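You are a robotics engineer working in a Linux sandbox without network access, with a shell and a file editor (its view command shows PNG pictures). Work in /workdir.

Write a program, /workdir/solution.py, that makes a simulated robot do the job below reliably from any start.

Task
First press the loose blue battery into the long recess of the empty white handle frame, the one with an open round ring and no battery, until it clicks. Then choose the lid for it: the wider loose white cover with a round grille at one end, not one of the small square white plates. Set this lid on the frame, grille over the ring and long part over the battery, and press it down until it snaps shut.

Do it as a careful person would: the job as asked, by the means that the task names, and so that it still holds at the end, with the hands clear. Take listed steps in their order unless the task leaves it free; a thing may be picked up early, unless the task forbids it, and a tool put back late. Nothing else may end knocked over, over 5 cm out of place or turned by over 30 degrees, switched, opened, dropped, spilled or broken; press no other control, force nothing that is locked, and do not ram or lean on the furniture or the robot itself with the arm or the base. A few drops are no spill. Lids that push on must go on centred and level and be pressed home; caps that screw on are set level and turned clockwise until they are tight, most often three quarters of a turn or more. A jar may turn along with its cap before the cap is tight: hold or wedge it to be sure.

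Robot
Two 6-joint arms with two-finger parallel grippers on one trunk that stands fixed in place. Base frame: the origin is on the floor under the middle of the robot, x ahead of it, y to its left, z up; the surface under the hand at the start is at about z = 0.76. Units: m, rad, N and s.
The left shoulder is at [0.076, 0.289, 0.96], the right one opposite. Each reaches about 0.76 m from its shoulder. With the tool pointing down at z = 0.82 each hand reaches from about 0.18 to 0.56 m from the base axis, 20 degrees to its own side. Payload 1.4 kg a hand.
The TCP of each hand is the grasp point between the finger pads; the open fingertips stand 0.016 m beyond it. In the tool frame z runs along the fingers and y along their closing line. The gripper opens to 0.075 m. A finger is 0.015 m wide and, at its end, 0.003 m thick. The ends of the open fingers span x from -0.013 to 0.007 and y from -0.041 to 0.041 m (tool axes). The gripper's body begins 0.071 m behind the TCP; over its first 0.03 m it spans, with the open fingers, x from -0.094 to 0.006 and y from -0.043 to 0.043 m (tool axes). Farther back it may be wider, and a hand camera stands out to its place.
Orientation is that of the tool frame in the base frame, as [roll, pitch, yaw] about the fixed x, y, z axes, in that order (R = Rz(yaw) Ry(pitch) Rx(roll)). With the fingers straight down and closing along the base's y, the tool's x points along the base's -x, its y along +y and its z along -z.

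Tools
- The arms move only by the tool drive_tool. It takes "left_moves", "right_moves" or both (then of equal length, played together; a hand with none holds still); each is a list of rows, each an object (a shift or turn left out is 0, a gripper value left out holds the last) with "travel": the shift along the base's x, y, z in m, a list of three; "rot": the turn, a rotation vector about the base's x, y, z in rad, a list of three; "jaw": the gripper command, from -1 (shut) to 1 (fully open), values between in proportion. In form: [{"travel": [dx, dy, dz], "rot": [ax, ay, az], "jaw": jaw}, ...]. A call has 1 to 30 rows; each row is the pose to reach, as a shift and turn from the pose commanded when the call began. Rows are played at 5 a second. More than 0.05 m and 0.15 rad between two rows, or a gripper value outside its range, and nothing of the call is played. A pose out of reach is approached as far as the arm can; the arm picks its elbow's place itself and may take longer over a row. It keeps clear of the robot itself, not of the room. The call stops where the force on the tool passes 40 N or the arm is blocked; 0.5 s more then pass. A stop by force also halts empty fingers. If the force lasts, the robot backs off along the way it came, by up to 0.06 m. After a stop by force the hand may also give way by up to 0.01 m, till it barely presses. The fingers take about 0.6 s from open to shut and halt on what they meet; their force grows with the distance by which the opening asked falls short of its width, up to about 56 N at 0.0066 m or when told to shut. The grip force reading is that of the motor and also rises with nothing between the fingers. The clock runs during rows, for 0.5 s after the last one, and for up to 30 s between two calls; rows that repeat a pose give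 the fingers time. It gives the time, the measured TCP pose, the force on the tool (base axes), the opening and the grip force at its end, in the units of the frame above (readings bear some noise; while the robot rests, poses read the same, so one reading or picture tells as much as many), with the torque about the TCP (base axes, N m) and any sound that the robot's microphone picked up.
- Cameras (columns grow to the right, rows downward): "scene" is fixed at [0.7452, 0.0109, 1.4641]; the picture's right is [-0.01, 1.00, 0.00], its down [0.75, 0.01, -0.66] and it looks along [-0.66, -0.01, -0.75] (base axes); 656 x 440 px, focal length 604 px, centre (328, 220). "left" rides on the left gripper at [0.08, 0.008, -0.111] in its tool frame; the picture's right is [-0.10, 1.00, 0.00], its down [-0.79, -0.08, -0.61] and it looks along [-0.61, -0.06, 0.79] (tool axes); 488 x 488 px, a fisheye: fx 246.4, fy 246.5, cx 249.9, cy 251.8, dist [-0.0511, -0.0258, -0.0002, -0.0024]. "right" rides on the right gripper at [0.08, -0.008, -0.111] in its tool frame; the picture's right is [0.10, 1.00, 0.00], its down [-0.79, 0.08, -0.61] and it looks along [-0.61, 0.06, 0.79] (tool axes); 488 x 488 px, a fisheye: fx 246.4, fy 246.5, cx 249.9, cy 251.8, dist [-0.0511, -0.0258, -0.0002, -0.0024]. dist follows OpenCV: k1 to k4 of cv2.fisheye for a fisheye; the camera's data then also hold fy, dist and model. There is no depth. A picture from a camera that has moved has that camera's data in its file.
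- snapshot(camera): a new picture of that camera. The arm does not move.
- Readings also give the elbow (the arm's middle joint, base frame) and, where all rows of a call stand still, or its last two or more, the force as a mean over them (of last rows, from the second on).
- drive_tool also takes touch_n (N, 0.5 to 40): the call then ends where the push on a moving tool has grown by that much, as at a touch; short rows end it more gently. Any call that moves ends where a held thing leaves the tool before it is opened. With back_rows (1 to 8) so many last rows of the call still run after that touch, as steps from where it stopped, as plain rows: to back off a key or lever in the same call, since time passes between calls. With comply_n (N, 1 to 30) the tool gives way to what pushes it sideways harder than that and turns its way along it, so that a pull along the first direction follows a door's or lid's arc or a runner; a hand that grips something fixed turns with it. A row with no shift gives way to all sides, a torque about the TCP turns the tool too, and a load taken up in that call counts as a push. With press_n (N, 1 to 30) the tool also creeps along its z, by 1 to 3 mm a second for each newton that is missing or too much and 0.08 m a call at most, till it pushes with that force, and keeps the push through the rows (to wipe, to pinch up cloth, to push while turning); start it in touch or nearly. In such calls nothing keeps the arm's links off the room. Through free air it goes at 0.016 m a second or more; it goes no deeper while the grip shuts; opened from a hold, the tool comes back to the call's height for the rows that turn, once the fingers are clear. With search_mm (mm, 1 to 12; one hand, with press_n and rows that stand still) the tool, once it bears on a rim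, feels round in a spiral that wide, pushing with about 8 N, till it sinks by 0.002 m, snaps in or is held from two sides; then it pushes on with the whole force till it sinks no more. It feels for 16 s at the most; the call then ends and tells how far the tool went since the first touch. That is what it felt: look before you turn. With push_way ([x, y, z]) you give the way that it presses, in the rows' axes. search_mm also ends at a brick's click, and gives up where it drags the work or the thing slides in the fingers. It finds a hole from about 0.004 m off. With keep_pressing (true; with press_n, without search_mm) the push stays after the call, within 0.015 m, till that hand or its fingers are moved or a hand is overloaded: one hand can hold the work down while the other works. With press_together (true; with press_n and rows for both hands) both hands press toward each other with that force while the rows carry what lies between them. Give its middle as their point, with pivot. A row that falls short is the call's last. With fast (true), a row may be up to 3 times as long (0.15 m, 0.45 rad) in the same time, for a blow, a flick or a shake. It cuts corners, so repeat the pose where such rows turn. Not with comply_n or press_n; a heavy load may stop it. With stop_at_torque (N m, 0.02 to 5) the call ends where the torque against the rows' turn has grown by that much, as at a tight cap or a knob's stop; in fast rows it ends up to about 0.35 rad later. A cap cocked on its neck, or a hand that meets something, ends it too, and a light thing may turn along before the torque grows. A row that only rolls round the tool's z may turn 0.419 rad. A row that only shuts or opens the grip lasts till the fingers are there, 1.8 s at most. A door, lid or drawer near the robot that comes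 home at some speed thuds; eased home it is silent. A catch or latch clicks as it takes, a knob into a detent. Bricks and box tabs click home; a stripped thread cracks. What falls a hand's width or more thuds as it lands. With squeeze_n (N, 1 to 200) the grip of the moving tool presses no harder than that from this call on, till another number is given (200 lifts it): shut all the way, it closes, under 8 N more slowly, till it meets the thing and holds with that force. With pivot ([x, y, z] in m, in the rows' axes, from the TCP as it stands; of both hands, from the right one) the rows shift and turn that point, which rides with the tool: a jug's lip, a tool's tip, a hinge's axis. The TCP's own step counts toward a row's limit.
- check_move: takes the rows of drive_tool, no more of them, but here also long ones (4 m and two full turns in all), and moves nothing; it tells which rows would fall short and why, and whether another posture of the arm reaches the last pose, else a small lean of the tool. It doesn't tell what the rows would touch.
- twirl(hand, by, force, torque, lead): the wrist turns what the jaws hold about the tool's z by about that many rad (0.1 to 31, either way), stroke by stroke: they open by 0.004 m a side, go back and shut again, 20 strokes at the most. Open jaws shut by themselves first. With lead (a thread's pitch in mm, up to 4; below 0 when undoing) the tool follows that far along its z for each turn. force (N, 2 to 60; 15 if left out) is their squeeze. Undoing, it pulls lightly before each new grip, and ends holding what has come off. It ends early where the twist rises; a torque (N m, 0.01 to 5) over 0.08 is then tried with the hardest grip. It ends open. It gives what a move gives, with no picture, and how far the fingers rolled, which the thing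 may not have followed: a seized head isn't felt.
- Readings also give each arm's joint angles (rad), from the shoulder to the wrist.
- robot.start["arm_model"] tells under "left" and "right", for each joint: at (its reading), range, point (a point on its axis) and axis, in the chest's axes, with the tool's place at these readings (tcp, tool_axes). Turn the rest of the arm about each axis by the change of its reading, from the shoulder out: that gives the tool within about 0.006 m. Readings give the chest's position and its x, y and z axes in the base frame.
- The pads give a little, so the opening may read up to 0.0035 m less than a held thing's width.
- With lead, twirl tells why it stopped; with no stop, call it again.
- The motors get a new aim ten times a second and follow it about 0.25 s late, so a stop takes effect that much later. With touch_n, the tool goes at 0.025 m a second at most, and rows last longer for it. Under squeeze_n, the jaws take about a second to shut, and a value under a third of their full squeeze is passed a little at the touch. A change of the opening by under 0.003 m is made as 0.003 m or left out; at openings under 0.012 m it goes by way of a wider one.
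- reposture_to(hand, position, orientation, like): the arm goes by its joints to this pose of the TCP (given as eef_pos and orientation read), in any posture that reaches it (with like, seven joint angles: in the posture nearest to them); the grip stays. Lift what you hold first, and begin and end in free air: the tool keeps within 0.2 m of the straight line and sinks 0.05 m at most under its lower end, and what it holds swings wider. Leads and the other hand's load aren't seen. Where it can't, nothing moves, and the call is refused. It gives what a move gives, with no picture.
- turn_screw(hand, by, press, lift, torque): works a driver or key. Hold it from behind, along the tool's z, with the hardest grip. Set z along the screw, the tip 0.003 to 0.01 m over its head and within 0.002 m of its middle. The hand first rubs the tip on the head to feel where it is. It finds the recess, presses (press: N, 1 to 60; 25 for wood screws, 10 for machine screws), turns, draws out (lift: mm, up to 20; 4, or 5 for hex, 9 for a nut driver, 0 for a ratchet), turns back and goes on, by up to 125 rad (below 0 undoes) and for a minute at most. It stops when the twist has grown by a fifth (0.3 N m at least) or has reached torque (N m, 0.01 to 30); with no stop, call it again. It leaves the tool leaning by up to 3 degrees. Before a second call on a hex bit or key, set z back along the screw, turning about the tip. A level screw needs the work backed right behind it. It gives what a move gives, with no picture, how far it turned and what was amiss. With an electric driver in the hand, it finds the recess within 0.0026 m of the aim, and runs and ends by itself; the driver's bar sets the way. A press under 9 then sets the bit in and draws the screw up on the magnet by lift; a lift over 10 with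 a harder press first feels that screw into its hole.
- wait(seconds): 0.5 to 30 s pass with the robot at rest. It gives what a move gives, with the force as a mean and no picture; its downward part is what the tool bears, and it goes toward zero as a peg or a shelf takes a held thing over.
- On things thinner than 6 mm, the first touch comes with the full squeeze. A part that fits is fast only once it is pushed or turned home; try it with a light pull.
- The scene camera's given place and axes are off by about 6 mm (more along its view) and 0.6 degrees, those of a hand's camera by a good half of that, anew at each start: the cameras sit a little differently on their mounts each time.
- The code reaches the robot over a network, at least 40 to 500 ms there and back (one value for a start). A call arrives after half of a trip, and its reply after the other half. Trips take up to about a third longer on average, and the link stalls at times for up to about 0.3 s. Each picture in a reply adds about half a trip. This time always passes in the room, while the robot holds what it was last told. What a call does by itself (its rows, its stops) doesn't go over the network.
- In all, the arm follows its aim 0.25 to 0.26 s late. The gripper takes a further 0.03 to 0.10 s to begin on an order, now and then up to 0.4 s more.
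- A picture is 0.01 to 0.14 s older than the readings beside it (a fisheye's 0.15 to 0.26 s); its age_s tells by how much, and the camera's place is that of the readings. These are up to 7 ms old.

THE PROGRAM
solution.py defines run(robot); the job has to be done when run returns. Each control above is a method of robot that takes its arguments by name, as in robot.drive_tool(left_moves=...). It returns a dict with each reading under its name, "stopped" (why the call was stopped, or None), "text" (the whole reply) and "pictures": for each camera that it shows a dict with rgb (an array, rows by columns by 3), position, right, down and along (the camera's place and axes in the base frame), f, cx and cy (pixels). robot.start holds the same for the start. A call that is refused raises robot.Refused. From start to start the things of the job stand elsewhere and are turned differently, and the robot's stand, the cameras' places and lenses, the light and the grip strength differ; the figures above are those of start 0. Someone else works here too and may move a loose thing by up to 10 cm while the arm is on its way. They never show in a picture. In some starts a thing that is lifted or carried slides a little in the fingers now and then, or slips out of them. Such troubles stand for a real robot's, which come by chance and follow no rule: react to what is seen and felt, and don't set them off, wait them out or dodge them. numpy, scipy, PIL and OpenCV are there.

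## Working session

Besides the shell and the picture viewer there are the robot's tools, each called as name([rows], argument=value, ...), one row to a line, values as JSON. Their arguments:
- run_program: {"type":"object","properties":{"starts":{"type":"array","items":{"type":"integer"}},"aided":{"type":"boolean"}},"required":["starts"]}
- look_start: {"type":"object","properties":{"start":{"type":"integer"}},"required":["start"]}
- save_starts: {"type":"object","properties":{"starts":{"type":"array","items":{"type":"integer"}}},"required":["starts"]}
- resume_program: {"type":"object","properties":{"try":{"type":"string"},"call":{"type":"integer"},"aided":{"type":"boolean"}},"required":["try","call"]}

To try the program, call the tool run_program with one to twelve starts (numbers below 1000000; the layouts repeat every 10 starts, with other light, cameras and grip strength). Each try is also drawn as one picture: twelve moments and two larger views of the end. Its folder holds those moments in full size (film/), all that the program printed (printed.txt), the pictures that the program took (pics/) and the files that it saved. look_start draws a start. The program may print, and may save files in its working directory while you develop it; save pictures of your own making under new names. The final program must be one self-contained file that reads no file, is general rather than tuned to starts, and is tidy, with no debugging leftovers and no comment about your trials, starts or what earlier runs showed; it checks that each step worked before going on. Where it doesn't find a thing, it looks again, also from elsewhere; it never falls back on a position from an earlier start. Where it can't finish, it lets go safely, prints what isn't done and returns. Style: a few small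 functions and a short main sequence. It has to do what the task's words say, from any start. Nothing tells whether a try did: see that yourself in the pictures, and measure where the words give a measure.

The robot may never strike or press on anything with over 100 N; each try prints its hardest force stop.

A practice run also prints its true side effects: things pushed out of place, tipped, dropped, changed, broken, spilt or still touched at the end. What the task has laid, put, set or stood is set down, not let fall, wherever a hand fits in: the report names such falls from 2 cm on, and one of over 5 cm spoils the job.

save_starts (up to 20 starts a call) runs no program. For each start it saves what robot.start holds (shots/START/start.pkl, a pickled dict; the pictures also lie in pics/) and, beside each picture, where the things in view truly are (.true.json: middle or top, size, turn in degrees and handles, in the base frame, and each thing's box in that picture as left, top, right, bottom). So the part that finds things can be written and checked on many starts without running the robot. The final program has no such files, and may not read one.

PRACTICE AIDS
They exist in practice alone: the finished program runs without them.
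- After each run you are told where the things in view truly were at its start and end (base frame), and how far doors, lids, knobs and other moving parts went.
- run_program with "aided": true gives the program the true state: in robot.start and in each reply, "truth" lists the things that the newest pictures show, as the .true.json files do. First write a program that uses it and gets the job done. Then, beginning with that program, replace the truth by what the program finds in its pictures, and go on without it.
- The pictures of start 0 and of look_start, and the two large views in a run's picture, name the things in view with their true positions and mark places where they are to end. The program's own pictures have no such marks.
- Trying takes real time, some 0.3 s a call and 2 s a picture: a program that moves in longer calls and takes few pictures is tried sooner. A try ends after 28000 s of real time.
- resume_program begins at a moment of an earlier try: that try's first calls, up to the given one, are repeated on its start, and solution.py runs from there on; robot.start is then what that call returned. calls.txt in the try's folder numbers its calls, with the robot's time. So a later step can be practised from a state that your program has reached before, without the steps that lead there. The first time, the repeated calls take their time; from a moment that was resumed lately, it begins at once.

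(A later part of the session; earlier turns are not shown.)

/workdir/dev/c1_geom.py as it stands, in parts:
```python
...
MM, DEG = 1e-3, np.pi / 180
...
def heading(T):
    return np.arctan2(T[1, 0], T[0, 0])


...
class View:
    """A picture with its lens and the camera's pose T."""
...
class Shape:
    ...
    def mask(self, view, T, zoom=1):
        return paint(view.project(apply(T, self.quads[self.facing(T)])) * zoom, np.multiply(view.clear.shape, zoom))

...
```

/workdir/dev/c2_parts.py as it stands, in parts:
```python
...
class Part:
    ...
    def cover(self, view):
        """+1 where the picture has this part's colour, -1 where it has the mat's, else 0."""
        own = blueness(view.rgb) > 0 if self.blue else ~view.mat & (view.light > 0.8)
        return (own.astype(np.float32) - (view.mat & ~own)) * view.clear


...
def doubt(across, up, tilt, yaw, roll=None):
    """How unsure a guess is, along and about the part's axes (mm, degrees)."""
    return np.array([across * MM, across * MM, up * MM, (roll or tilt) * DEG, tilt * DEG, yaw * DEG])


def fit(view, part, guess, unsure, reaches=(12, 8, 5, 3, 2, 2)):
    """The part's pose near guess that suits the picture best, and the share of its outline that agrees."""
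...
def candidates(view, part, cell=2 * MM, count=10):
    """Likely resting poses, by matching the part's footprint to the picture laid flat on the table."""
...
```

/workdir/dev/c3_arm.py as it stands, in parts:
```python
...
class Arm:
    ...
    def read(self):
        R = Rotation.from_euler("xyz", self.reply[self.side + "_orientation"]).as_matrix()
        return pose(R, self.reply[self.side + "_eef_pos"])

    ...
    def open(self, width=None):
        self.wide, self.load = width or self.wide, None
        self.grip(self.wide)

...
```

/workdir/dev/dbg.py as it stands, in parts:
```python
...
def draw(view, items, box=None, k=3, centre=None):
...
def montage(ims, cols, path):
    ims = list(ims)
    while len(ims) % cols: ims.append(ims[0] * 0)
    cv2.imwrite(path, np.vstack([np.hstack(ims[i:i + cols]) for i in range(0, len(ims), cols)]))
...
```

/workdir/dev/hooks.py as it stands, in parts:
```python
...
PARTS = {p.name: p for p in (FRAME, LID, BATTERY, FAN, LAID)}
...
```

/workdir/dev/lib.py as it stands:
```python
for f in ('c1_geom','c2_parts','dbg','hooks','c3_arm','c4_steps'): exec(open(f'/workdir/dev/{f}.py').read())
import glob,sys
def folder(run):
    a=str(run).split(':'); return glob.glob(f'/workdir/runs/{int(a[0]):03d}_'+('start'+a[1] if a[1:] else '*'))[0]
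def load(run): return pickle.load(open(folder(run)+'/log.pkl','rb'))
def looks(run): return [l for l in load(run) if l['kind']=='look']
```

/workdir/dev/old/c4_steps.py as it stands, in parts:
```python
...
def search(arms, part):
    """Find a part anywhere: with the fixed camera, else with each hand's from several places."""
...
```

```bash
cd /workdir; cat dev/c1_geom.py dev/c2_parts.py; cat dev/hooks.py dev/dbg.py; cat dev/o.sh dev/sum.sh
```

```text
import copy
from collections import Counter, namedtuple
from contextlib import suppress
from itertools import product

import cv2
import numpy as np
from numpy.linalg import inv, norm
from scipy.ndimage import map_coordinates
from scipy.spatial.transform import Rotation

MM, DEG = 1e-3, np.pi / 180
TABLE = 0.76
WORK_AREA = (0.12, 0.62), (-0.44, 0.44)


# ---------------------------------------------------------------- poses (4 x 4 matrices)

def pose(R=np.eye(3), p=(0, 0, 0)):
    T = np.eye(4)
    T[:3, :3], T[:3, 3] = R, p
    return T


def turn(w):
    return cv2.Rodrigues(np.array(w, float))[0]


def shift(x=0.0, y=0.0, z=0.0):
    return pose(p=(x, y, z))


def spin(x=0.0, y=0.0, z=0.0):
    return pose(turn((x, y, z)))


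def apply(T, points):
    return np.asarray(points) @ T[:3, :3].T + T[:3, 3]


def gap(A, B):
    """Shift and rotation vector that lead from pose A to pose B."""
    return np.r_[B[:3, 3] - A[:3, 3], Rotation.from_matrix(B[:3, :3] @ A[:3, :3].T).as_rotvec()]


def heading(T):
    return np.arctan2(T[1, 0], T[0, 0])


def unit(v):
    return v / (norm(v, axis=-1, keepdims=True) + 1e-12)


DOWN = spin(y=np.pi)


# ---------------------------------------------------------------- pictures

def sample(image, uv):
    return map_coordinates(image, [uv[..., 1], uv[..., 0]], order=1)


def greenness(rgb):
    return rgb @ np.float32([-0.5, 1, -0.5])


def blueness(rgb):
    return rgb @ np.float32([-0.62, -0.62, 0.88]) - 8


class View:
    """A picture with its lens and the camera's pose T."""

    def __init__(self, pic):
        self.rgb = pic["rgb"].astype(np.float32)
        self.light = self.rgb.mean(-1)
        self.mat = greenness(self.rgb) > 0.1 * self.light + 3
        self.light /= np.median(self.light[self.mat])   # 1 is the mat's usual brightness
        axes = np.array([pic["right"], pic["down"], pic["along"]]).T
        self.T = pose(Rotation.from_matrix(axes).as_matrix(), pic["position"])
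        self.f, self.c = np.array([pic["f"], pic.get("fy", pic["f"])]), np.array([pic["cx"], pic["cy"]])
        self.lens = [*pic["dist"][::-1], 1] if pic.get("model") == "fisheye" else None
        self.clear = np.ones(self.rgb.shape[:2], np.uint8)
        if self.lens:
            v, u = np.indices(self.clear.shape)
            self.clear[np.hypot(u - self.c[0], v - self.c[1]) > 0.975 * self.f[0]] = 0

    def without(self, shape, T, margin):
        """This view with a shape's place, and so many pixels round it, left out."""
        view = copy.copy(self)
        view.clear = self.clear * (1 - cv2.dilate(shape.mask(self, inv(self.T) @ T), np.ones((2 * margin + 1,) * 2)))
        return view

    def project(self, P):
        r = np.hypot(P[..., 0], P[..., 1]) + 1e-12
        if self.lens:
            angle = np.minimum(np.arctan2(r, P[..., 2]), 1.35)
            d = angle * np.polyval(self.lens, angle ** 2)
        else:
            d = r / np.maximum(P[..., 2], 0.01)
        return P[..., :2] * (d / r)[..., None] * self.f + self.c

    def rays(self, uv):
        m = (uv - self.c) / self.f
        angle = d = norm(m, axis=-1, keepdims=True) + 1e-12
        for _ in range(10):
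            angle = d / np.polyval(self.lens, angle ** 2) if self.lens else np.arctan(d)
        return np.concatenate([m * np.sin(angle) / d, np.cos(angle)], -1)


# ---------------------------------------------------------------- shapes of the parts (built in mm)

def path(corners, steps):
    """A closed outline through the corners, each side cut into so many steps."""
    corners = np.array(corners, float)
    return np.concatenate([np.linspace(a, b, n, endpoint=False)
                           for a, b, n in zip(corners, np.roll(corners, -1, 0), steps)])


def revolve(profile, n=60):
    (r, z), a = profile.T, np.linspace(0, 2 * np.pi, n + 1)[:, None]
    return np.stack([r * np.cos(a), r * np.sin(a), z + 0 * a], -1)


def extrude(profile, x0, x1, n):
    rings = [np.c_[np.full(len(profile), x), profile] for x in np.linspace(x0, x1, n + 1)]
    return np.array([0 * rings[0] + rings[0].mean(0), *rings, 0 * rings[0] + rings[-1].mean(0)])


class Shape:
    """A surface of quads, made of swept grids, that knows its outline in a view."""

    def __init__(self, *grids, bare_ends=False):
        quads, ends, pairs = [], [], []
        for g in grids:
            g, h = g * MM, np.roll(g, -1, 1) * MM
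            q = np.stack([g[:-1], g[1:], h[1:], h[:-1]], 2)
            face = sum(map(len, quads)) + np.arange(q[..., 0, 0].size).reshape(q.shape[:2])
            q = q.reshape(-1, 4, 3)
            outward = (np.cross(q[:, 2] - q[:, 0], q[:, 3] - q[:, 1]) * q.mean(1)).sum() > 0
            quads.append(q if outward else q[:, ::-1])
            for a, b, i, j in (g[:-1], g[1:], face, np.roll(face, 1, 1)), (g[1:-1], h[1:-1], face[:-1], face[1:]):
                ends.append(np.stack([a, b], 2).reshape(-1, 2, 3))
                pairs.append(np.c_[i.ravel(), j.ravel()])
        self.quads, self.ends, self.pairs = map(np.concatenate, (quads, ends, pairs))
        q = self.quads
        self.normals = unit(np.cross(q[:, 2] - q[:, 0], q[:, 3] - q[:, 1]))
        self.shown = ~(bare_ends & (abs(self.normals[:, 0]) > 0.9))
        self.middle = (q.min((0, 1)) + q.max((0, 1))) / 2

    def facing(self, T):
        return self.shown & (((inv(T)[:3, 3] - self.quads.mean(1)) * self.normals).sum(1) > 0)

    def mask(self, view, T, zoom=1):
        return paint(view.project(apply(T, self.quads[self.facing(T)])) * zoom, np.multiply(view.clear.shape, zoom))

    def outline(self, view, T):
        """Points of the outline: on the shape, in the picture, their outward normals and weights."""
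        sides = self.facing(T)[self.pairs]
        rim = np.flatnonzero(sides[:, 0] != sides[:, 1])
        P = self.ends[rim].mean(1)
        uv = view.project(apply(T, P))
        along = np.diff(view.project(apply(T, self.ends[rim])), axis=1)[:, 0]
        n = unit(along[:, ::-1] * [1, -1])
        out = view.project(apply(T, P + MM * self.normals[self.pairs[rim]].sum(1))) - uv
        n *= np.sign((n * out).sum(1))[:, None]
        inside = self.mask(view, T, 2)
        free = sample(inside, 2 * (uv + 1.2 * n)) + sample(inside, 2 * (uv + 3.5 * n)) == 0
        self.rim = rim[free]  # DEV
        return P[free], uv[free], n[free], np.minimum(norm(along[free], axis=1) / 5, 1)


def paint(polygons, size):
    mask = np.zeros(size, np.uint8)
    for corners in np.round(polygons * 16).astype(np.int32):
        cv2.fillConvexPoly(mask, corners, 1, shift=4)
    return mask


def shell(half, rim, corner, back):
    """Cross-section of half a handle: open at the height rim, with rounded corners toward its back."""
    a = np.linspace(0, np.pi / 2, 6)
    rise = corner[1] * np.sign(rim - back)
    side = np.r_[np.c_[half - corner[0] * (1 - np.sin(a)), back + rise * (1 - np.cos(a))], [[half, rim]]]
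    return path([*side, *side[::-1] * [-1, 1]], [1] * 6 + [12] + [1] * 6 + [6])


class Part:
    def __init__(self, name, shape, rest, least, blue=False):
        self.name, self.shape, self.rest, self.blue = name, shape, rest, blue
        self.least = least  # the least shares of its outline and of its area that a picture has to match
        self.at = None      # its pose when it was last seen
        self.home = None    # where it lay before the robot moved it

    def mark_home(self):
        self.home = self.at if self.home is None else self.home

    def lying(self, x, y, yaw):
        return shift(x, y, TABLE) @ spin(z=yaw) @ self.rest

    def cover(self, view):
        """+1 where the picture has this part's colour, -1 where it has the mat's, else 0."""
        own = blueness(view.rgb) > 0 if self.blue else ~view.mat & (view.light > 0.8)
        return (own.astype(np.float32) - (view.mat & ~own)) * view.clear


def covered(gape):
    """The frame with the lid on it, so many mm above its seat."""
    shape = Shape(*FRAME_GRIDS, *(grid + [0, 0, SEAM + gape] for grid in LID_GRIDS))
    return Part("covered frame", shape, np.eye(4), (0.55, 0.7))


# The frame's and the lid's origins lie on the ring's axis, and x points from the handle's tail to the ring.
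SEAM = 13.6   # the height at which the lid meets the frame
FRAME_GRIDS = (revolve(path([(22.8, 9.5), (27.4, 9.5), (26.8, 17.5), (22.8, 17.5)], [1, 2, 1, 2])),
               extrude(shell(17.5, SEAM, (8.2, 11.5), 0), -130, -23, 40))
LID_GRIDS = (revolve(path([(0.1, 0), (29.7, 0), (30.3, 34.3), (29.1, 35.3), (0.1, 35.3)], [1, 12, 1, 1, 1])),
             extrude(shell(17.8, 0, (10, 10), 14), -127, -22, 40),
             extrude(path([(-10.8, 10), (10.8, 10), (10.8, 14), (-10.8, 14)], [8, 1, 8, 1]), -131, -125, 2))
FRAME = Part("frame", Shape(*FRAME_GRIDS), np.eye(4), (0.75, 0.4))
LID = Part("lid", Shape(*LID_GRIDS), shift(z=13 * MM) @ spin(y=-6 * DEG), (0.65, 0.65))
LAID = Part("lid on the frame", LID.shape, shift(z=(SEAM + 3) * MM), (0.45, 0.65))
FAN = covered(0)
BATTERY = Part("battery", Shape(extrude(revolve(np.array([[9.2, 0]]), 32)[:-1, 0, :2], -33.5, 33.5, 26), bare_ends=True),
               shift(z=9 * MM), (0.72, 0.6), blue=True)


# ---------------------------------------------------------------- fitting shapes to pictures

def find_edges(view, part, uv, n, reach):
    """How far along each normal the part's colour ends, and where such an edge was found."""
    t = np.arange(-reach - 3, reach + 3.01, 0.5)
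    xy = uv[:, None] + t[None, :, None] * n[:, None]
    colour, clear = np.stack([sample(c, xy) for c in cv2.split(view.rgb)], -1), sample(view.clear, xy)
    level = colour - 0.8 * colour.mean(-1, keepdims=True) if part.blue else greenness(colour)[..., None]
    k = np.arange(6, len(t) - 6)
    (inner, outer), (within, without) = ([np.mean([a[:, k + side * j] for j in (3, 4, 5)], 0) for side in (-1, 1)]
                                         for a in (level, colour))
    if part.blue:
        good = (blueness(within) > 0) & (blueness(without) < 0.5 * blueness(within))
    else:
        good = ((outer - inner > 9) & (inner < 0.45 * outer))[..., 0] & (within.mean(-1) > 40)
    good &= (clear[:, k - 3] > 0) & (clear[:, k + 5] > 0)
    rise = (sum(level[:, k + j] - level[:, k - j] for j in (1, 2, 3, 4)) * unit(outer - inner)).sum(-1)
    score = good * rise * (1 - 0.3 * abs(t[k]) / reach)
    i, peak = np.arange(len(uv)), score.argmax(1)
    low, step = inner[i, peak], (outer - inner)[i, peak]
    beyond = ((level[i[:, None], k[peak, None] + np.arange(-3, 4)].sum(1) - 7 * low) * step).sum(1)
    return t[k[peak]] + (3.5 - beyond / np.maximum((step * step).sum(1), 1)) / 2, score[i, peak] > 0


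def slopes(view, points, n, centre):
    """How far outline points move along their normals as the part shifts and turns about centre."""
    at = view.project(points)
    G = np.stack([((view.project(points + 1e-5 * d) - at) * n).sum(1) / 1e-5 for d in np.eye(3)], 1)
    return np.c_[G, np.cross(points - centre, G)], at


def doubt(across, up, tilt, yaw, roll=None):
    """How unsure a guess is, along and about the part's axes (mm, degrees)."""
    return np.array([across * MM, across * MM, up * MM, (roll or tilt) * DEG, tilt * DEG, yaw * DEG])


def fit(view, part, guess, unsure, reaches=(12, 8, 5, 3, 2, 2)):
    """The part's pose near guess that suits the picture best, and the share of its outline that agrees."""
    middle = shift(*part.shape.middle)
    T = start = inv(view.T) @ guess @ middle
    axes = np.kron(np.eye(2), start[:3, :3].T)
    prior = axes.T @ np.diag(1 / np.square(unsure)) @ axes
    for reach in reaches:
        P, uv, n, weight = part.shape.outline(view, T @ inv(middle))
        offset, found = find_edges(view, part, uv, n, reach)
        telling = found | part.blue | (sample(view.light, uv + 2 * n) > 0.6)   # in deep shade a missing edge says little
        in_view = (weight * np.where(telling, 1, 0.3))[sample(view.clear, uv + 2 * n) > 0].sum()
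        if found.sum() < 12:
            return guess, 0.0
        P, goal, n, weight = P[found] - middle[:3, 3], (uv + offset[:, None] * n)[found], n[found], weight[found]
        for _ in range(4):
            J, at = slopes(view, apply(T, P), n, T[:3, 3])
            if part.blue:   # the battery looks the same however it rolls
                J[:, 3:] -= np.outer(J[:, 3:] @ T[:3, 0], T[:3, 0])
            miss = ((goal - at) * n).sum(1)
            w = weight / (1 + (miss / (0.2 * reach)) ** 2) / (0.35 * reach) ** 2
            step = np.linalg.solve(J.T @ (J * w[:, None]) + prior, J.T @ (w * miss) + prior @ gap(T, start))
            T = pose(turn(step[3:]) @ T[:3, :3], T[:3, 3] + step[:3])
    fit.last = dict(e=part.shape.rim[found], goal=goal, nn=n, w=weight, r=miss, seen=in_view)  # DEV
    return view.T @ T @ inv(middle), weight[abs(miss) < 1].sum() / max(in_view, 15)


def best(fits):
    return max(fits, key=lambda result: result[1])


def track(view, part, guess, unsure):
    """Like fit, but from several guesses if the first doesn't lead to a good match."""
    T, share = fit(view, part, guess, unsure, (8, 5, 3, 2, 2))
    if share < 0.88:
        nearby = [shift(*d) @ guess for d in np.r_[np.zeros((1, 3)), np.eye(3), -np.eye(3)] * np.minimum(unsure[:3], 8 * MM)]
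        T, share = best([(T, share)] + [fit(view, part, near, unsure) for near in nearby])
    note('fit', view=view, part=part, T=T, share=share)  # DEV
    return T, share


def candidates(view, part, cell=2 * MM, count=10):
    """Likely resting poses, by matching the part's footprint to the picture laid flat on the table."""
    x, y = np.meshgrid(*(np.arange(a - 0.09, b + 0.09, cell) for a, b in WORK_AREA))
    middle = apply(part.rest, part.shape.middle)
    uv = view.project(apply(inv(view.T), np.stack([x, y, 0 * x + TABLE + middle[2]], -1)))
    flat = cv2.remap(part.cover(view), uv.astype(np.float32), None, cv2.INTER_LINEAR)
    yaws, scores = np.arange(0, 180 if part.blue else 360, 8) * DEG, []
    for yaw in yaws:
        corners = apply(spin(z=yaw), apply(part.rest, part.shape.quads) - middle)
        foot = paint(corners[..., :2] / cell + 50, (101, 101)).astype(np.float32)
        around = cv2.dilate(foot, np.ones((9, 9))) - foot
        scores.append(cv2.filter2D(flat, -1, foot / foot.sum() - around / around.sum(), borderType=0))
    scores = np.array(scores)
    for _ in range(count):
        k, i, j = np.unravel_index(scores.argmax(), scores.shape)
        if scores[k, i, j] < 0.7:
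            return
        yield part.lying(x[i, j], y[i, j], yaws[k]) @ shift(*-middle[:2])
        scores[np.cos(yaws - yaws[k]) > 0, max(i - 25, 0):i + 25, max(j - 25, 0):j + 25] = 0


def detect(view, part):
    """The part's pose, looked for in the whole picture, and the share of its outline that agrees; else None and 0."""
    found = [(None, 0)]
    for rank, guess in enumerate(candidates(view, part)):
        if rank >= 3 and best(found)[1] > 0.7:
            break
        T, share = fit(view, part, guess, doubt(20, 20, 4, 4), (12, 10, 8, 5, 3, 2))
        body = part.shape.mask(view, inv(view.T) @ T)
        filled = (part.cover(view) * body).sum() / max(body.sum(), 1)
        detect.log.append((round(float(share), 2), round(float(filled), 2)))  # DEV
        if share > part.least[0] and filled > part.least[1] and abs(T[2, 3] - guess[2, 3]) < 45 * MM:
            found.append((T, share))
    return best(found)


detect.log = []  # DEV


LOG = []
def note(kind, arm=None, **k):
    if kind == 'drive':
        r = arm.reply; s = arm.side
        extra = [l for l in r['text'].split('\n') if l.split(':')[0].replace('left_', '').replace('right_', '') not in ('clock', 'eef_pos', 'orientation', 'contact_force', 'wrist_torque', 'grip_width', 'finger_force', 'joint angles', 'elbow', 'chest position', 'chest axes', 'mean force') and 'joints allow' not in l]
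        print('%3d' % getattr(arm.robot, 'n', 0) + ' t%5.1f %s p%s off%s F%s w%.1f %s %s %s' % (r['clock'], s[0], (arm.pose()[:3, 3] * 1000).round(0), (k['off'][:3] * 1000).round(0), np.round(r[s + '_contact_force']), r[s + '_grip_width'] * 1000, '', str(extra)[:60] if extra else '', truth_text(r)))
        LOG.append(dict(kind=kind, side=s, reply={a: b for a, b in r.items() if a != 'pictures'}, aim=arm.aim, **k))
    elif kind == 'look':
        LOG.append(dict(kind=kind, side=arm.side, picture=k['picture'], T=k['view'].T.copy(), clear=np.packbits(k['view'].clear), read=arm.read(), mount=arm.mount.copy(), opening=arm.opening(), fits=[]))
    elif kind == 'fit':
        [l for l in LOG if l['kind'] == 'look'][-1]['fits'].append((k['part'].name, inv(k['view'].T) @ k['T'], k['share']))
def save_log(): pickle.dump(LOG, open('log.pkl', 'wb'))
def logged_view(l):
    v = View(l['picture']); v.T = l['T']; v.clear = np.unpackbits(l['clear'])[:v.clear.size].reshape(v.clear.shape); return v
PARTS = {p.name: p for p in (FRAME, LID, BATTERY, FAN, LAID)}
def truth_text(r):
    th = r.get('truth')
    F = true_pose(th, FRAME) if th else None
    if F is None: return ''
    return 'F%s %d ' % ((F[:2, 3] * 1000).round(), round(heading(F) / DEG)) + ' '.join('%s%s y%d t%d z%d' % (t['name'][0], (apply(inv(F), t['centre']) * 1000).round(1), round((t['yaw'] + 90 - heading(F) / DEG + 90) % 180 - 90), t['tilt'], round(t['foot_top_z'][0] * 1000 - 760)) for t in th if t['name'] in ('battery cell', 'rear shell') and norm(t['centre'] - F[:3, 3]) < 0.115)
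def shares(): return ' '.join('%s%.2f' % (n[0], s) for n, T, s in [l for l in LOG if l['kind'] == 'look'][-1]['fits']) + ' #%d' % (len([l for l in LOG if l['kind'] == 'look']) - 1)


import base64, zlib
STATES = {}
ARMS = []
RESUME = None
class Spy:
    """Counts the calls and keeps the program's state before each."""
    def __init__(self, robot): self._r, self.n = robot, (RESUME or {}).get('n', 0)
    def __getattr__(self, k):
        v = getattr(self._r, k)
        if k in ('start', 'Refused'): return v
        def call(*a, **kw):
            STATES[self.n] = dict(n=self.n, snapped=Arm.snapped, parts={n: (p.at, p.home) for n, p in PARTS.items()}, arms=[{k: (x.name if isinstance(x, Part) else {a: b for a, b in x.items() if a not in ('pictures', 'truth')} if k == 'reply' else x) for k, x in a.__dict__.items() if k != 'robot'} for a in ARMS])
            self.n += 1
            return v(*a, **kw)
        return call
def restore(robot):
    for d in RESUME['arms']:
        a = Arm.__new__(Arm); a.__dict__.update(d); a.robot = robot; a.load = PARTS.get(d['load']); ARMS.append(a)
    for n, T in RESUME['parts'].items(): PARTS[n].at, PARTS[n].home = T
    Arm.snapped = RESUME['snapped']
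    return ARMS
def dev_run(robot, main):
    robot = Spy(robot)
    import sys, traceback
    real = sys.stdout; sys.stdout = open('out.txt', 'w')
    try: main(robot)
    except Exception: traceback.print_exc(file=sys.stdout); traceback.print_exc(limit=-2, file=real)
    finally:
        sys.stdout.close(); sys.stdout = real
        print(''.join(l for l in open('out.txt') if l[0].isupper())[-600:])
        try: robot.__getattr__('snapshot')(camera='scene')
        except Exception: pass
        save_log(); pickle.dump(STATES, open('states.pkl', 'wb'))
def run(robot): dev_run(robot, main)


import pickle, json
def draw(view, items, box=None, k=3, centre=None):
    im = cv2.resize(view.rgb[..., ::-1].astype(np.uint8), None, fx=k, fy=k, interpolation=cv2.INTER_CUBIC)
    cl = cv2.resize(view.clear, None, fx=k, fy=k, interpolation=cv2.INTER_NEAREST)
    im[(cl - cv2.erode(cl, np.ones((3, 3)))) > 0] = (255, 255, 0)
    allp = []
    for (part, T), col in zip(items, [(0, 0, 255), (0, 255, 255), (255, 0, 255)]):
        e, uv, n, _ = part.shape.outline(view, inv(view.T) @ T); allp.append(uv)
        for p in uv: cv2.circle(im, tuple(np.round(((p + 0.5) * k - 0.5) * 16).astype(int)), 16, col, -1, cv2.LINE_AA, 4)
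    if box:
        if centre is None: allp = np.concatenate(allp); centre = (allp.max(0) + allp.min(0)) / 2
        im = cv2.getRectSubPix(im, box, (float(centre[0] * k), float(centre[1] * k)))
    return im
def montage(ims, cols, path):
    ims = list(ims)
    while len(ims) % cols: ims.append(ims[0] * 0)
    cv2.imwrite(path, np.vstack([np.hstack(ims[i:i + cols]) for i in range(0, len(ims), cols)]))
NAMES = {'frame': 'handle frame', 'lid': 'rear shell', 'battery': 'battery cell'}
def true_pose(things, part):
    t = [t for t in things if t['name'] == NAMES[part.name]]
    if not t: return None
    t = t[0]; T = part.lying(t['centre'][0], t['centre'][1], (t['yaw'] + 90) * DEG)
    return T @ shift({'frame': 0.0515, 'lid': 0.051, 'battery': 0}[part.name])
def fmt(g): return '[%6.1f %6.1f %6.1f mm | %5.1f %5.1f %5.1f deg]' % (*(g[:3] * 1000), *(g[3:] / DEG))
#!/bin/bash
# o.sh run[:start] [from [to]] : the log in short
r=${1%%:*}; s=${1#*:}; [ "$s" = "$1" ] && s='*'
cat /workdir/runs/$(printf %03d $r)_start$s/out.txt | awk -v a=${2:-0} -v b=${3:-9999} '/^ *[0-9]+ t/{n=$1} n>=a && n<=b' | sed 's/ t *[0-9.]* / /; s/ hand \[.*//; s/ \+/ /g; s/\[ /[/g; s/\. / /g; s/\.\]/]/g; s/ \]/]/g' | { if [ -n "$B" ]; then cat; else sed 's/ b\[[^r]*/ /'; fi; } | cut -c1-${W:-140}
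#!/bin/bash
# sum.sh run : the lid laying and the pinch in short
f() { sed 's/ t *[0-9.]* [lr] p\[[^]]*\]//; s/ b\[[^r]*/ /; s/ \+/ /g; s/\[ /[/g; s/\. / /g; s/\.\]/]/g; s/ \]/]/g' | cut -c1-100; }
for d in /workdir/runs/$(printf %03d $1)_start${2:-*}; do echo == $d | sed 's/.workdir.runs.//'
awk '/ w5[4-9]\.[0-9] .* r\[/ {a[n++]=$0; next} /rel|see frame/ {next} n>6 && / w7[0-9]/ {for(i=n-5;i<n;i++) print a[i]; print} {n=0}' $d/out.txt | f
grep -A2 "side " $d/out.txt | f; grep Trouble $d/out.txt | cut -c1-100
done
```

```bash
cd /workdir; B=1 dev/o.sh 68:61 | head -80; cat dev/t25.py
```

```text
 1 l p[272 363 949] off[2 3 -1] F[1 -1 2] w74.9 F[314 46] 40 
 3 r p[270 -363 950] off[0 -3 1] F[3 -1 1] w74.9 F[314 46] 40 
OK prepare
 6 l p[303 250 893] off[3 0 3] F[0 1 1] w74.9 F[314 46] 40 
 see frame #2 fix [0.4 0.2 -8.4 mm | 1.3 -2.9 -0.0 deg] 
 8 l p[269 360 946] off[-1 -0 -4] F[1 -1 -3] w74.9 F[314 46] 40 
 find frame [(0.93, 0.47), (0.58, 0.43), (0.78, 0.38)] [0.313 0.044]
 9 l p[308 17 894] off[-3 2 4] F[-3 5 0] w74.9 F[314 46] 40 
 see frame f0.99 #3 fix [0.0 0.1 7.8 mm | 0.9 -0.2 0.0 deg] moved [8.1 -18.5] 2.2
 11 l p[269 359 949] off[-1 -1 -1] F[-3 -1 -2] w74.9 F[314 46] 40 
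 12 r p[308 -2 892] off[-3 -2 2] F[-3 -4 -1] w74.9 F[314 46] 40 
 see frame f0.88 #4 fix [0.3 0.3 8.2 mm | 2.4 -2.5 0.0 deg] moved [5 20] 4.7
 14 r p[267 -360 948] off[-3 -0 -2] F[-0 -0 -2] w74.9 F[314 46] 40 
 16 l p[301 250 894] off[1 0 4] F[-0 1 2] w74.9 F[314 46] 40 
 see frame #5 fix [0.2 -0.2 -4.4 mm | -1.1 -1.5 -0.0 deg] 
 18 l p[267 361 946] off[-3 1 -4] F[-2 -1 -2] w74.9 F[314 46] 40 
 find frame [(0.95, 0.48), (0.32, 0.25), (0.41, 0.36)] [0.307 0.059]
Trouble: the frame has been moved.
 20 l p[301 251 894] off[1 1 4] F[-0 2 -0] w74.9 F[314 46] 40 
 see frame #6 fix [0.5 0.1 -9.2 mm | 0.9 -4.0 -0.1 deg] 
 22 l p[268 360 946] off[-2 -0 -4] F[1 -0 -2] w74.9 F[314 46] 40 
 find frame [(0.97, 0.54), (0.61, 0.46), (0.63, 0.52)] [0.306 0.061]
 23 l p[304 34 893] off[0 3 3] F[-1 3 -0] w74.9 F[314 46] 40 
 see frame f0.98 #7 fix [-0.0 0.2 10.1 mm | 1.4 0.1 0.0 deg] moved [6.6 -15.2] 1.3
 25 l p[268 362 945] off[-2 2 -5] F[1 0 -1] w74.9 F[314 46] 40 
 26 r p[302 -2 891] off[-1 -2 1] F[-3 -4 -2] w74.9 F[314 46] 40 
 see frame f0.86 #8 fix [0.3 0.3 7.7 mm | 2.3 -2.2 0.0 deg] moved [4 -12.7] 3.7
 28 r p[269 -361 946] off[-1 -1 -4] F[-2 1 -1] w74.9 F[314 46] 40 
 30 l p[301 249 894] off[1 -1 4] F[0 1 1] w74.9 F[314 46] 40 
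 see frame #9 fix [0.2 -0.2 -4.2 mm | -1.4 -1.2 -0.0 deg] 
 32 l p[267 358 947] off[-3 -2 -3] F[1 -1 -2] w74.9 F[314 46] 40 
 find frame [(0.94, 0.53), (0.7, 0.5), (0.34, 0.21)] [0.301 0.074]
Trouble: the frame has been moved.
 34 l p[300 251 894] off[-0 1 4] F[-0 2 1] w74.9 F[314 46] 40 
 see frame #10 fix [0.5 0.0 -9.1 mm | 0.4 -4.1 -0.1 deg] 
 36 l p[269 359 947] off[-1 -1 -3] F[1 -2 -2] w74.9 F[314 46] 40 
 find frame [(0.95, 0.59), (0.55, 0.49), (0.48, 0.45)] [0.3 0.075]
 37 l p[296 48 890] off[-2 3 0] F[-3 6 -1] w74.9 F[314 46] 40 
 see frame f0.99 #11 fix [0.0 0.2 11.4 mm | 1.1 -0.0 0.0 deg] moved [5.1 -13.7] 0.9
 39 l p[269 361 947] off[-1 1 -3] F[-0 -0 -2] w74.9 F[314 46] 40 
 40 r p[297 -3 893] off[-1 -3 3] F[-4 -4 -0] w74.9 F[314 46] 40 
 see frame f0.89 #12 fix [0.3 0.3 9.7 mm | 2.5 -2.6 0.0 deg] moved [4.9 -11.9] 3.4
 42 r p[269 -362 952] off[-1 -2 2] F[-2 2 -0] w74.9 F[314 46] 40 
 44 l p[301 251 894] off[1 0 4] F[0 1 2] w74.9 F[314 46] 40 
 see frame #13 fix [0.1 -0.2 -6.2 mm | -1.1 -0.7 0.0 deg] 
 46 l p[268 360 947] off[-2 -0 -3] F[-2 -2 -3] w74.9 F[314 46] 40 
 find frame [(0.95, 0.55), (0.31, 0.48), (0.56, 0.51)] [0.296 0.088]
Trouble: the frame has been moved.
 48 l p[299 250 891] off[-1 -0 1] F[-1 1 0] w74.9 F[314 46] 40 
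 see frame #14 fix [0.5 -0.1 -7.8 mm | -0.1 -3.9 -0.1 deg] 
 50 l p[269 360 946] off[-1 -0 -4] F[2 -1 -3] w74.9 F[314 46] 40 
 find frame [(0.95, 0.61), (0.63, 0.43), (0.54, 0.43)] [0.295 0.088]
 51 l p[291 60 891] off[-2 2 1] F[-3 3 -1] w74.9 F[314 46] 40 
 see frame f0.98 #15 fix [0.1 0.2 11.9 mm | 1.3 -0.5 0.0 deg] moved [4.4 -11.9] 1.5
 53 l p[268 358 945] off[-2 -1 -5] F[1 -1 -2] w74.9 F[314 46] 40 
 54 r p[294 2 892] off[1 2 2] F[1 -1 1] w74.9 F[314 46] 40 
 see frame f0.92 #16 fix [0.3 0.3 8.7 mm | 2.5 -2.5 0.0 deg] moved [2.9 -11.1] 4.1
 56 r p[269 -360 949] off[-1 0 -1] F[-3 2 -3] w74.9 F[314 46] 40 
 58 l p[301 248 894] off[1 -2 4] F[-1 0 2] w74.9 F[314 46] 40 
 see frame #17 fix [0.1 -0.1 -5.0 mm | -1.0 -0.5 0.0 deg] 
 60 l p[268 358 948] off[-2 -2 -2] F[-2 -1 -2] w74.9 F[314 46] 40 
 find frame [(0.91, 0.58), (0.69, 0.58), (0.39, 0.41)] [0.291 0.1]
Trouble: the frame has been moved.
 62 l p[300 249 891] off[-0 -1 1] F[-3 1 1] w74.9 F[314 46] 40 
 see frame #18 fix [0.5 -0.1 -6.1 mm | -0.1 -3.5 -0.1 deg] 
 64 l p[269 360 946] off[-1 0 -4] F[1 -0 -2] w74.9 F[314 46] 40 
 find frame [(0.91, 0.63), (0.64, 0.51), (0.59, 0.5)] [0.29 0.102]
 65 l p[289 75 890] off[-1 2 0] F[-3 4 -0] w74.9 F[314 46] 40 
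 see frame f1.00 #19 fix [0.1 0.2 9.1 mm | 1.4 -0.5 0.0 deg] moved [4.6 -12.2] 1.3
 67 l p[268 360 944] off[-2 -0 -6] F[1 -0 -2] w74.9 F[314 46] 40 
 68 r p[288 0 893] off[-2 0 3] F[-3 -5 -0] w74.9 F[314 46] 40 
 see frame f0.96 #20 fix [0.3 0.3 8.7 mm | 2.0 -2.7 -0.0 deg] moved [3.9 -12] 3.8
 70 r p[270 -361 949] off[-0 -1 -1] F[-2 1 -2] w74.9 F[314 46] 40 
 72 l p[301 248 894] off[1 -2 4] F[0 0 3] w74.9 F[314 46] 40 
 see frame #21 fix [-0.0 -0.2 -3.0 mm | -1.6 0.0 0.0 deg] 
 74 l p[268 360 946] off[-2 -0 -4] F[-0 0 -3] w74.9 F[314 46] 40 
 find frame [(0.94, 0.65), (0.65, 0.65), (0.34, 0.6)] [0.284 0.114]
Trouble: the frame has been moved.
 76 l p[298 251 891] off[-2 1 1] F[-3 2 0] w74.9 F[314 46] 40 
 see frame #22 fix [0.6 -0.1 -6.6 mm | -0.7 -4.0 -0.1 deg] 
exec(open('/workdir/dev/lib.py').read())
import types
st=pickle.load(open(sorted(glob.glob('shots/*/start.pkl'))[0],'rb'))
rb=types.SimpleNamespace(start=st)
L,R=Arm(rb,'left'),Arm(rb,'right')
across = shift(-0.047, 0, SEAM * MM) @ spin(x=-90 * DEG) @ spin(z=np.pi) @ DOWN
for dx in (-.05,-.03,0,.03,.05):
  out=''
  for dy in (-.04,0,.04):
    B=shift(dx,dy)@BENCH
    raised = shift(z=0.042) @ B
    leaning = raised @ shift(z=SEAM * MM) @ spin(x=45 * DEG) @ shift(z=-SEAM * MM)
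    h=[min(L.room(T@g.pose) for T in (shift(z=0.065)@B,B,raised,leaning))/DEG for g in BY_TAIL]
    p=min(R.room(leaning@across@shift(z=z)) for z in (-.1,-.055,0))/DEG
    out+=' | %s %3d'%(np.round(h).astype(int),p)
  print(dx,out)
for x in (.26,.28,.3,.35,.42,.46):
  print(x,[[round(A.room(shift(x, y*s, TABLE + 0.13) @ spin(y=-10 * DEG) @ DOWN)/DEG) for y in (-.16,-.1,-.05,0,.1)] for A,s in ((L,1),(R,-1))])
```

```bash
cd /workdir; B=1 dev/o.sh 68:61 | grep -E "find|Trouble|OK" | head -50; ls runs/068_start61 runs/068_start61/pics | head -30; cat dev/t30.py; cat dev/lib.py
```

```text
OK prepare
 find frame [(0.93, 0.47), (0.58, 0.43), (0.78, 0.38)] [0.313 0.044]
 find frame [(0.95, 0.48), (0.32, 0.25), (0.41, 0.36)] [0.307 0.059]
Trouble: the frame has been moved.
 find frame [(0.97, 0.54), (0.61, 0.46), (0.63, 0.52)] [0.306 0.061]
 find frame [(0.94, 0.53), (0.7, 0.5), (0.34, 0.21)] [0.301 0.074]
Trouble: the frame has been moved.
 find frame [(0.95, 0.59), (0.55, 0.49), (0.48, 0.45)] [0.3 0.075]
 find frame [(0.95, 0.55), (0.31, 0.48), (0.56, 0.51)] [0.296 0.088]
Trouble: the frame has been moved.
 find frame [(0.95, 0.61), (0.63, 0.43), (0.54, 0.43)] [0.295 0.088]
 find frame [(0.91, 0.58), (0.69, 0.58), (0.39, 0.41)] [0.291 0.1]
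Trouble: the frame has been moved.
 find frame [(0.91, 0.63), (0.64, 0.51), (0.59, 0.5)] [0.29 0.102]
 find frame [(0.94, 0.65), (0.65, 0.65), (0.34, 0.6)] [0.284 0.114]
Trouble: the frame has been moved.
 find frame [(0.94, 0.64), (0.57, 0.4), (0.62, 0.45)] [0.285 0.114]
 find frame [(0.87, 0.69), (0.72, 0.69), (0.31, 0.25)] [0.282 0.125]
Trouble: the frame has been moved.
 find frame [(0.9, 0.66), (0.54, 0.51), (0.6, 0.52)] [0.281 0.126]
 find frame [(0.94, 0.71), (0.61, 0.67), (0.34, 0.26)] [0.278 0.135]
OK survey
 find frame [(0.91, 0.66), (0.51, 0.65), (0.27, 0.4)] [0.279 0.135]
 find battery [(0.65, 0.8), (0.99, 0.98), (0.99, 0.98)] [0.359 0.257]
 find lid [(0.84, 0.79), (0.6, 0.05), (0.64, 0.28)] [0.341 -0.128]
 find frame [(0.96, 0.57), (0.51, 0.23), (0.3, 0.24)] [0.293 0.027]
Trouble: the left hand doesn't reach [0.412 0.016 0.82].
 find frame [(0.41, 0.12), (0.96, 0.56), (0.55, 0.29)] [0.289 0.033]
 find battery [(0.72, 0.79), (1.0, 0.97), (1.0, 0.97)] [0.355 0.259]
 find lid [(0.24, -0.05), (0.81, 0.71), (0.27, -0.03)] [0.396 -0.193]
Trouble: the left hand doesn't reach [0.409 0.016 0.819].
 find frame [(0.43, 0.12), (0.99, 0.53), (0.41, 0.21)] [0.29 0.033]
 find battery [(0.6, 0.68), (0.98, 0.96), (0.99, 0.95)] [0.36 0.257]
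 find lid [(0.88, 0.76), (0.26, -0.06), (0.26, -0.06)] [0.394 -0.191]
Trouble: the left hand doesn't reach [0.409 0.016 0.82].
 find frame [(0.52, 0.23), (0.96, 0.54), (0.29, 0.37)] [0.289 0.034]
 find battery [(0.62, 0.7), (0.99, 0.97), (1.0, 0.97)] [0.358 0.257]
 find lid [(0.85, 0.74), (0.29, -0.04), (0.3, -0.03)] [0.395 -0.192]
Trouble: the left hand doesn't reach [0.408 0.017 0.821].
 find frame [(0.98, 0.54), (0.54, 0.24), (0.43, 0.24)] [0.29 0.033]
 find battery [(0.6, 0.66), (0.98, 0.98), (1.0, 0.98)] [0.358 0.257]
 find lid [(0.88, 0.79), (0.28, -0.04), (0.25, -0.06)] [0.394 -0.191]
Trouble: the left hand doesn't reach [0.409 0.016 0.819].
 find frame [(0.53, 0.24), (0.99, 0.54), (0.56, 0.3)] [0.29 0.033]
 find battery [(0.6, 0.68), (0.99, 0.96), (0.99, 0.96)] [0.358 0.257]
 find lid [(0.87, 0.76), (0.27, -0.05), (0.24, -0.05)] [0.395 -0.192]
Trouble: the left hand doesn't reach [0.41 0.017 0.819].
 find frame [(0.96, 0.54), (0.53, 0.24), (0.88, 0.37)] [0.29 0.033]
 find battery [(0.59, 0.68), (0.99, 0.98), (0.99, 0.98)] [0.356 0.257]
 find lid [(0.86, 0.76), (0.25, -0.04), (0.3, 0.22)] [0.395 -0.192]
runs/068_start61:
calls.txt
film
film.png
log.pkl
out.txt
pics
printed.txt
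solution.py
states.pkl

runs/068_start61/pics:
000_left.json
000_left.png
000_right.json
000_right.png
000_scene.json
000_scene.png
002_left.json
002_left.png
005_right.json
005_right.png
006_scene.json
006_scene.png
008_left.json
008_left.png
012_left.json
012_left.png
016_right.json
016_right.png
exec(open('/workdir/dev/lib.py').read())
from PIL import Image
def note(*a,**k): pass
ims=[]
for f in sys.argv[1:]:
    j=json.load(open(f[:-4]+'.json')); j['rgb']=np.array(Image.open(f).convert('RGB')); v=View(j)
    for p in (LAID,FAN):
        items=[]
        for g in candidates(v,p):
            T,s=fit(v,p,g,doubt(20,20,4,4),(12,10,8,5,3,2)); body=p.shape.mask(v,inv(v.T)@T)
            print(p.name,(g[:3,3]*1000).round(),round(heading(g)/DEG),'->',(T[:3,3]*1000).round(),'%.2f %.2f'%(s,(p.cover(v)*body).sum()/body.sum())); items.append((p,T))
        ims.append(draw(v,items,k=1.4))
montage(ims,2,'pics/m0.png')
for f in ('c1_geom','c2_parts','dbg','hooks','c3_arm','c4_steps'): exec(open(f'/workdir/dev/{f}.py').read())
import glob,sys
def folder(run):
    a=str(run).split(':'); return glob.glob(f'/workdir/runs/{int(a[0]):03d}_'+('start'+a[1] if a[1:] else '*'))[0]
def load(run): return pickle.load(open(folder(run)+'/log.pkl','rb'))
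def looks(run): return [l for l in load(run) if l['kind']=='look']
```

View /workdir/runs/068_start61/pics/006_scene.png

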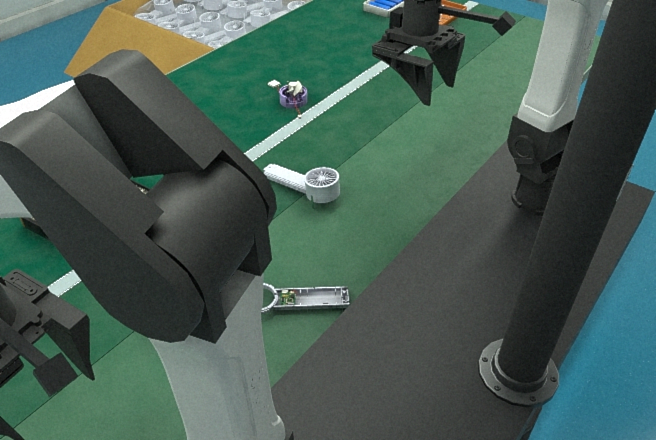

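```bash
cd /workdir; cat > dev/t32.py <<'E'
exec(open('/workdir/dev/lib.py').read())
from PIL import Image
def note(*a,**k): pass
ims=[]
name=sys.argv[1]
for f in sys.argv[2:]:
    j=json.load(open(f[:-4]+'.json')); j['rgb']=np.array(Image.open(f).convert('RGB')); v=View(j)
    p=PARTS[name]
    items=[]
    for g in candidates(v,p):
        T,s=fit(v,p,g,doubt(20,20,4,4),(12,10,8,5,3,2)); body=p.shape.mask(v,inv(v.T)@T)
        print(p.name,(g[:3,3]*1000).round(),round(heading(g)/DEG),'->',(T[:3,3]*1000).round(),'%.2f %.2f'%(s,(p.cover(v)*body).sum()/body.sum())); items.append((p,T))
    ims.append(draw(v,items,k=1.4))
    c=p.cover(v); ims.append(cv2.resize(np.uint8(np.stack([(c+1)*127]*3,-1)),None,fx=1.4,fy=1.4))
montage(ims,2,'pics/m0.png')
E
python3 dev/t32.py frame runs/068_start61/pics/006_scene.png
```

```text
frame [ 353. -186.  760.] 176 -> [ 349. -184.  764.] 0.20 0.34
frame [ 447. -281.  760.] -56 -> [ 443. -278.  754.] 0.15 0.06
frame [ 567. -219.  760.] 96 -> [ 571. -225.  756.] 0.27 0.26
frame [ 567. -491.  760.] -96 -> [ 572. -495.  758.] 0.31 0.31
frame [ 567. -283.  760.] 96 -> [ 571. -287.  757.] 0.27 0.28
frame [ 578. -341.  760.] 88 -> [ 580. -345.  759.] 0.35 0.31
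frame [ 578. -431.  760.] -88 -> [ 581. -434.  757.] 0.31 0.32
frame [ 567. -399.  760.] 96 -> [ 572. -402.  757.] 0.32 0.27
frame [ 567. -323.  760.] -96 -> [ 568. -339.  764.] 0.29 0.33
frame [ 567. -375.  760.] -96 -> [ 575. -383.  761.] 0.29 0.34
```

```bash
cd /workdir; python3 - <<'E'
import glob,json,re
import numpy as np
seen={}
for f in glob.glob('runs/*/pics/000_scene.json')+glob.glob('shots/*/pics/*scene.json'):
    m=re.search(r'start(\d+)|shots/(\d+)',f); s=int(m.group(1) or m.group(2))
    j=json.load(open(f)); seen[s]=(np.round(j['position'],2),np.round(j['along'],2),round(j['f']))
for s in sorted(seen): print(s,*seen[s])
E
```

```text
0 [0.75 0.01 1.46] [-0.66 -0.01 -0.75] 604
1 [0.79 0.01 1.44] [-0.74 -0.01 -0.68] 604
2 [1.   0.47 1.55] [-0.71 -0.4  -0.58] 604
3 [ 0.72 -0.21  1.46] [-0.63  0.22 -0.75] 580
4 [ 0.81 -0.11  1.34] [-0.8   0.13 -0.58] 604
5 [0.95 0.02 1.73] [-0.66 -0.01 -0.75] 604
6 [ 0.7  -0.09  1.54] [-0.59  0.03 -0.81] 604
7 [0.75 0.57 1.67] [-0.47 -0.55 -0.69] 604
8 [ 0.9  -0.03  1.3 ] [-0.83  0.09 -0.56] 604
9 [ 0.85 -0.16  1.29] [-0.82  0.18 -0.54] 604
10 [ 0.67 -0.06  1.52] [-0.56  0.06 -0.82] 604
11 [0.87 0.01 1.32] [-0.84 -0.05 -0.54] 604
12 [0.73 0.25 1.41] [-0.68 -0.32 -0.66] 604
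13 [ 0.81 -0.21  1.37] [-0.73  0.24 -0.63] 604
14 [1.13 0.08 1.48] [-0.85 -0.11 -0.52] 604
15 [0.6  0.28 1.5 ] [-0.5  -0.36 -0.79] 553
16 [0.77 0.23 1.41] [-0.65 -0.39 -0.65] 604
17 [ 0.13 -0.62  1.43] [ 0.13  0.74 -0.66] 604
18 [0.78 0.17 1.42] [-0.68 -0.22 -0.69] 604
19 [ 0.89 -0.13  1.79] [-0.59  0.12 -0.8 ] 604
20 [0.86 0.07 1.32] [-0.81 -0.14 -0.57] 604
22 [0.7  0.08 1.48] [-0.68 -0.09 -0.73] 604
23 [ 0.78 -0.22  1.4 ] [-0.7   0.24 -0.68] 595
24 [ 0.74 -0.02  1.44] [-0.72 -0.04 -0.7 ] 604
25 [0.72 0.24 1.41] [-0.67 -0.32 -0.67] 604
27 [ 0.74 -0.47  1.8 ] [-0.47  0.38 -0.8 ] 604
31 [ 0.84 -0.03  1.37] [-0.81  0.01 -0.59] 604
32 [ 0.65 -0.05  1.52] [-0.59  0.15 -0.8 ] 604
36 [0.85 0.18 1.33] [-0.77 -0.3  -0.56] 604
37 [ 0.73 -0.19  1.45] [-0.7   0.15 -0.7 ] 604
39 [1.02 0.08 1.67] [-0.72 -0.1  -0.69] 604
40 [ 0.87 -0.09  1.29] [-0.83  0.1  -0.55] 604
41 [0.83 0.21 1.34] [-0.74 -0.34 -0.58] 604
42 [0.74 0.07 1.43] [-0.74 -0.07 -0.67] 604
43 [-0.04  0.87  1.45] [ 0.27 -0.83 -0.49] 604
44 [ 0.85 -0.04  1.29] [-0.86  0.   -0.52] 604
45 [0.63 0.26 1.48] [-0.56 -0.32 -0.77] 580
46 [1.11 0.13 1.6 ] [-0.77 -0.19 -0.62] 604
47 [1.   0.42 1.54] [-0.71 -0.43 -0.56] 604
48 [1.04 0.   1.69] [-0.69  0.03 -0.73] 604
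49 [0.81 0.19 1.34] [-0.77 -0.3  -0.56] 604
50 [0.84 0.2  1.3 ] [-0.8  -0.3  -0.53] 604
51 [1.12 0.03 1.59] [-0.8  -0.05 -0.6 ] 604
52 [1.14 0.04 1.49] [-0.86 -0.01 -0.5 ] 604
53 [ 1.04 -0.43  1.55] [-0.72  0.37 -0.59] 604
54 [0.73 0.34 1.29] [-0.69 -0.5  -0.53] 604
55 [ 0.72 -0.1   1.45] [-0.65  0.2  -0.74] 604
56 [0.75 0.16 1.46] [-0.63 -0.31 -0.71] 604
57 [ 0.7  -0.22  1.48] [-0.63  0.24 -0.74] 604
58 [ 0.7  -0.18  1.49] [-0.59  0.24 -0.77] 604
59 [0.55 0.32 1.51] [-0.46 -0.42 -0.79] 569
60 [0.85 0.01 1.34] [-0.79 -0.05 -0.61] 604
61 [-0.11  0.45  1.45] [ 0.45 -0.59 -0.67] 604
```

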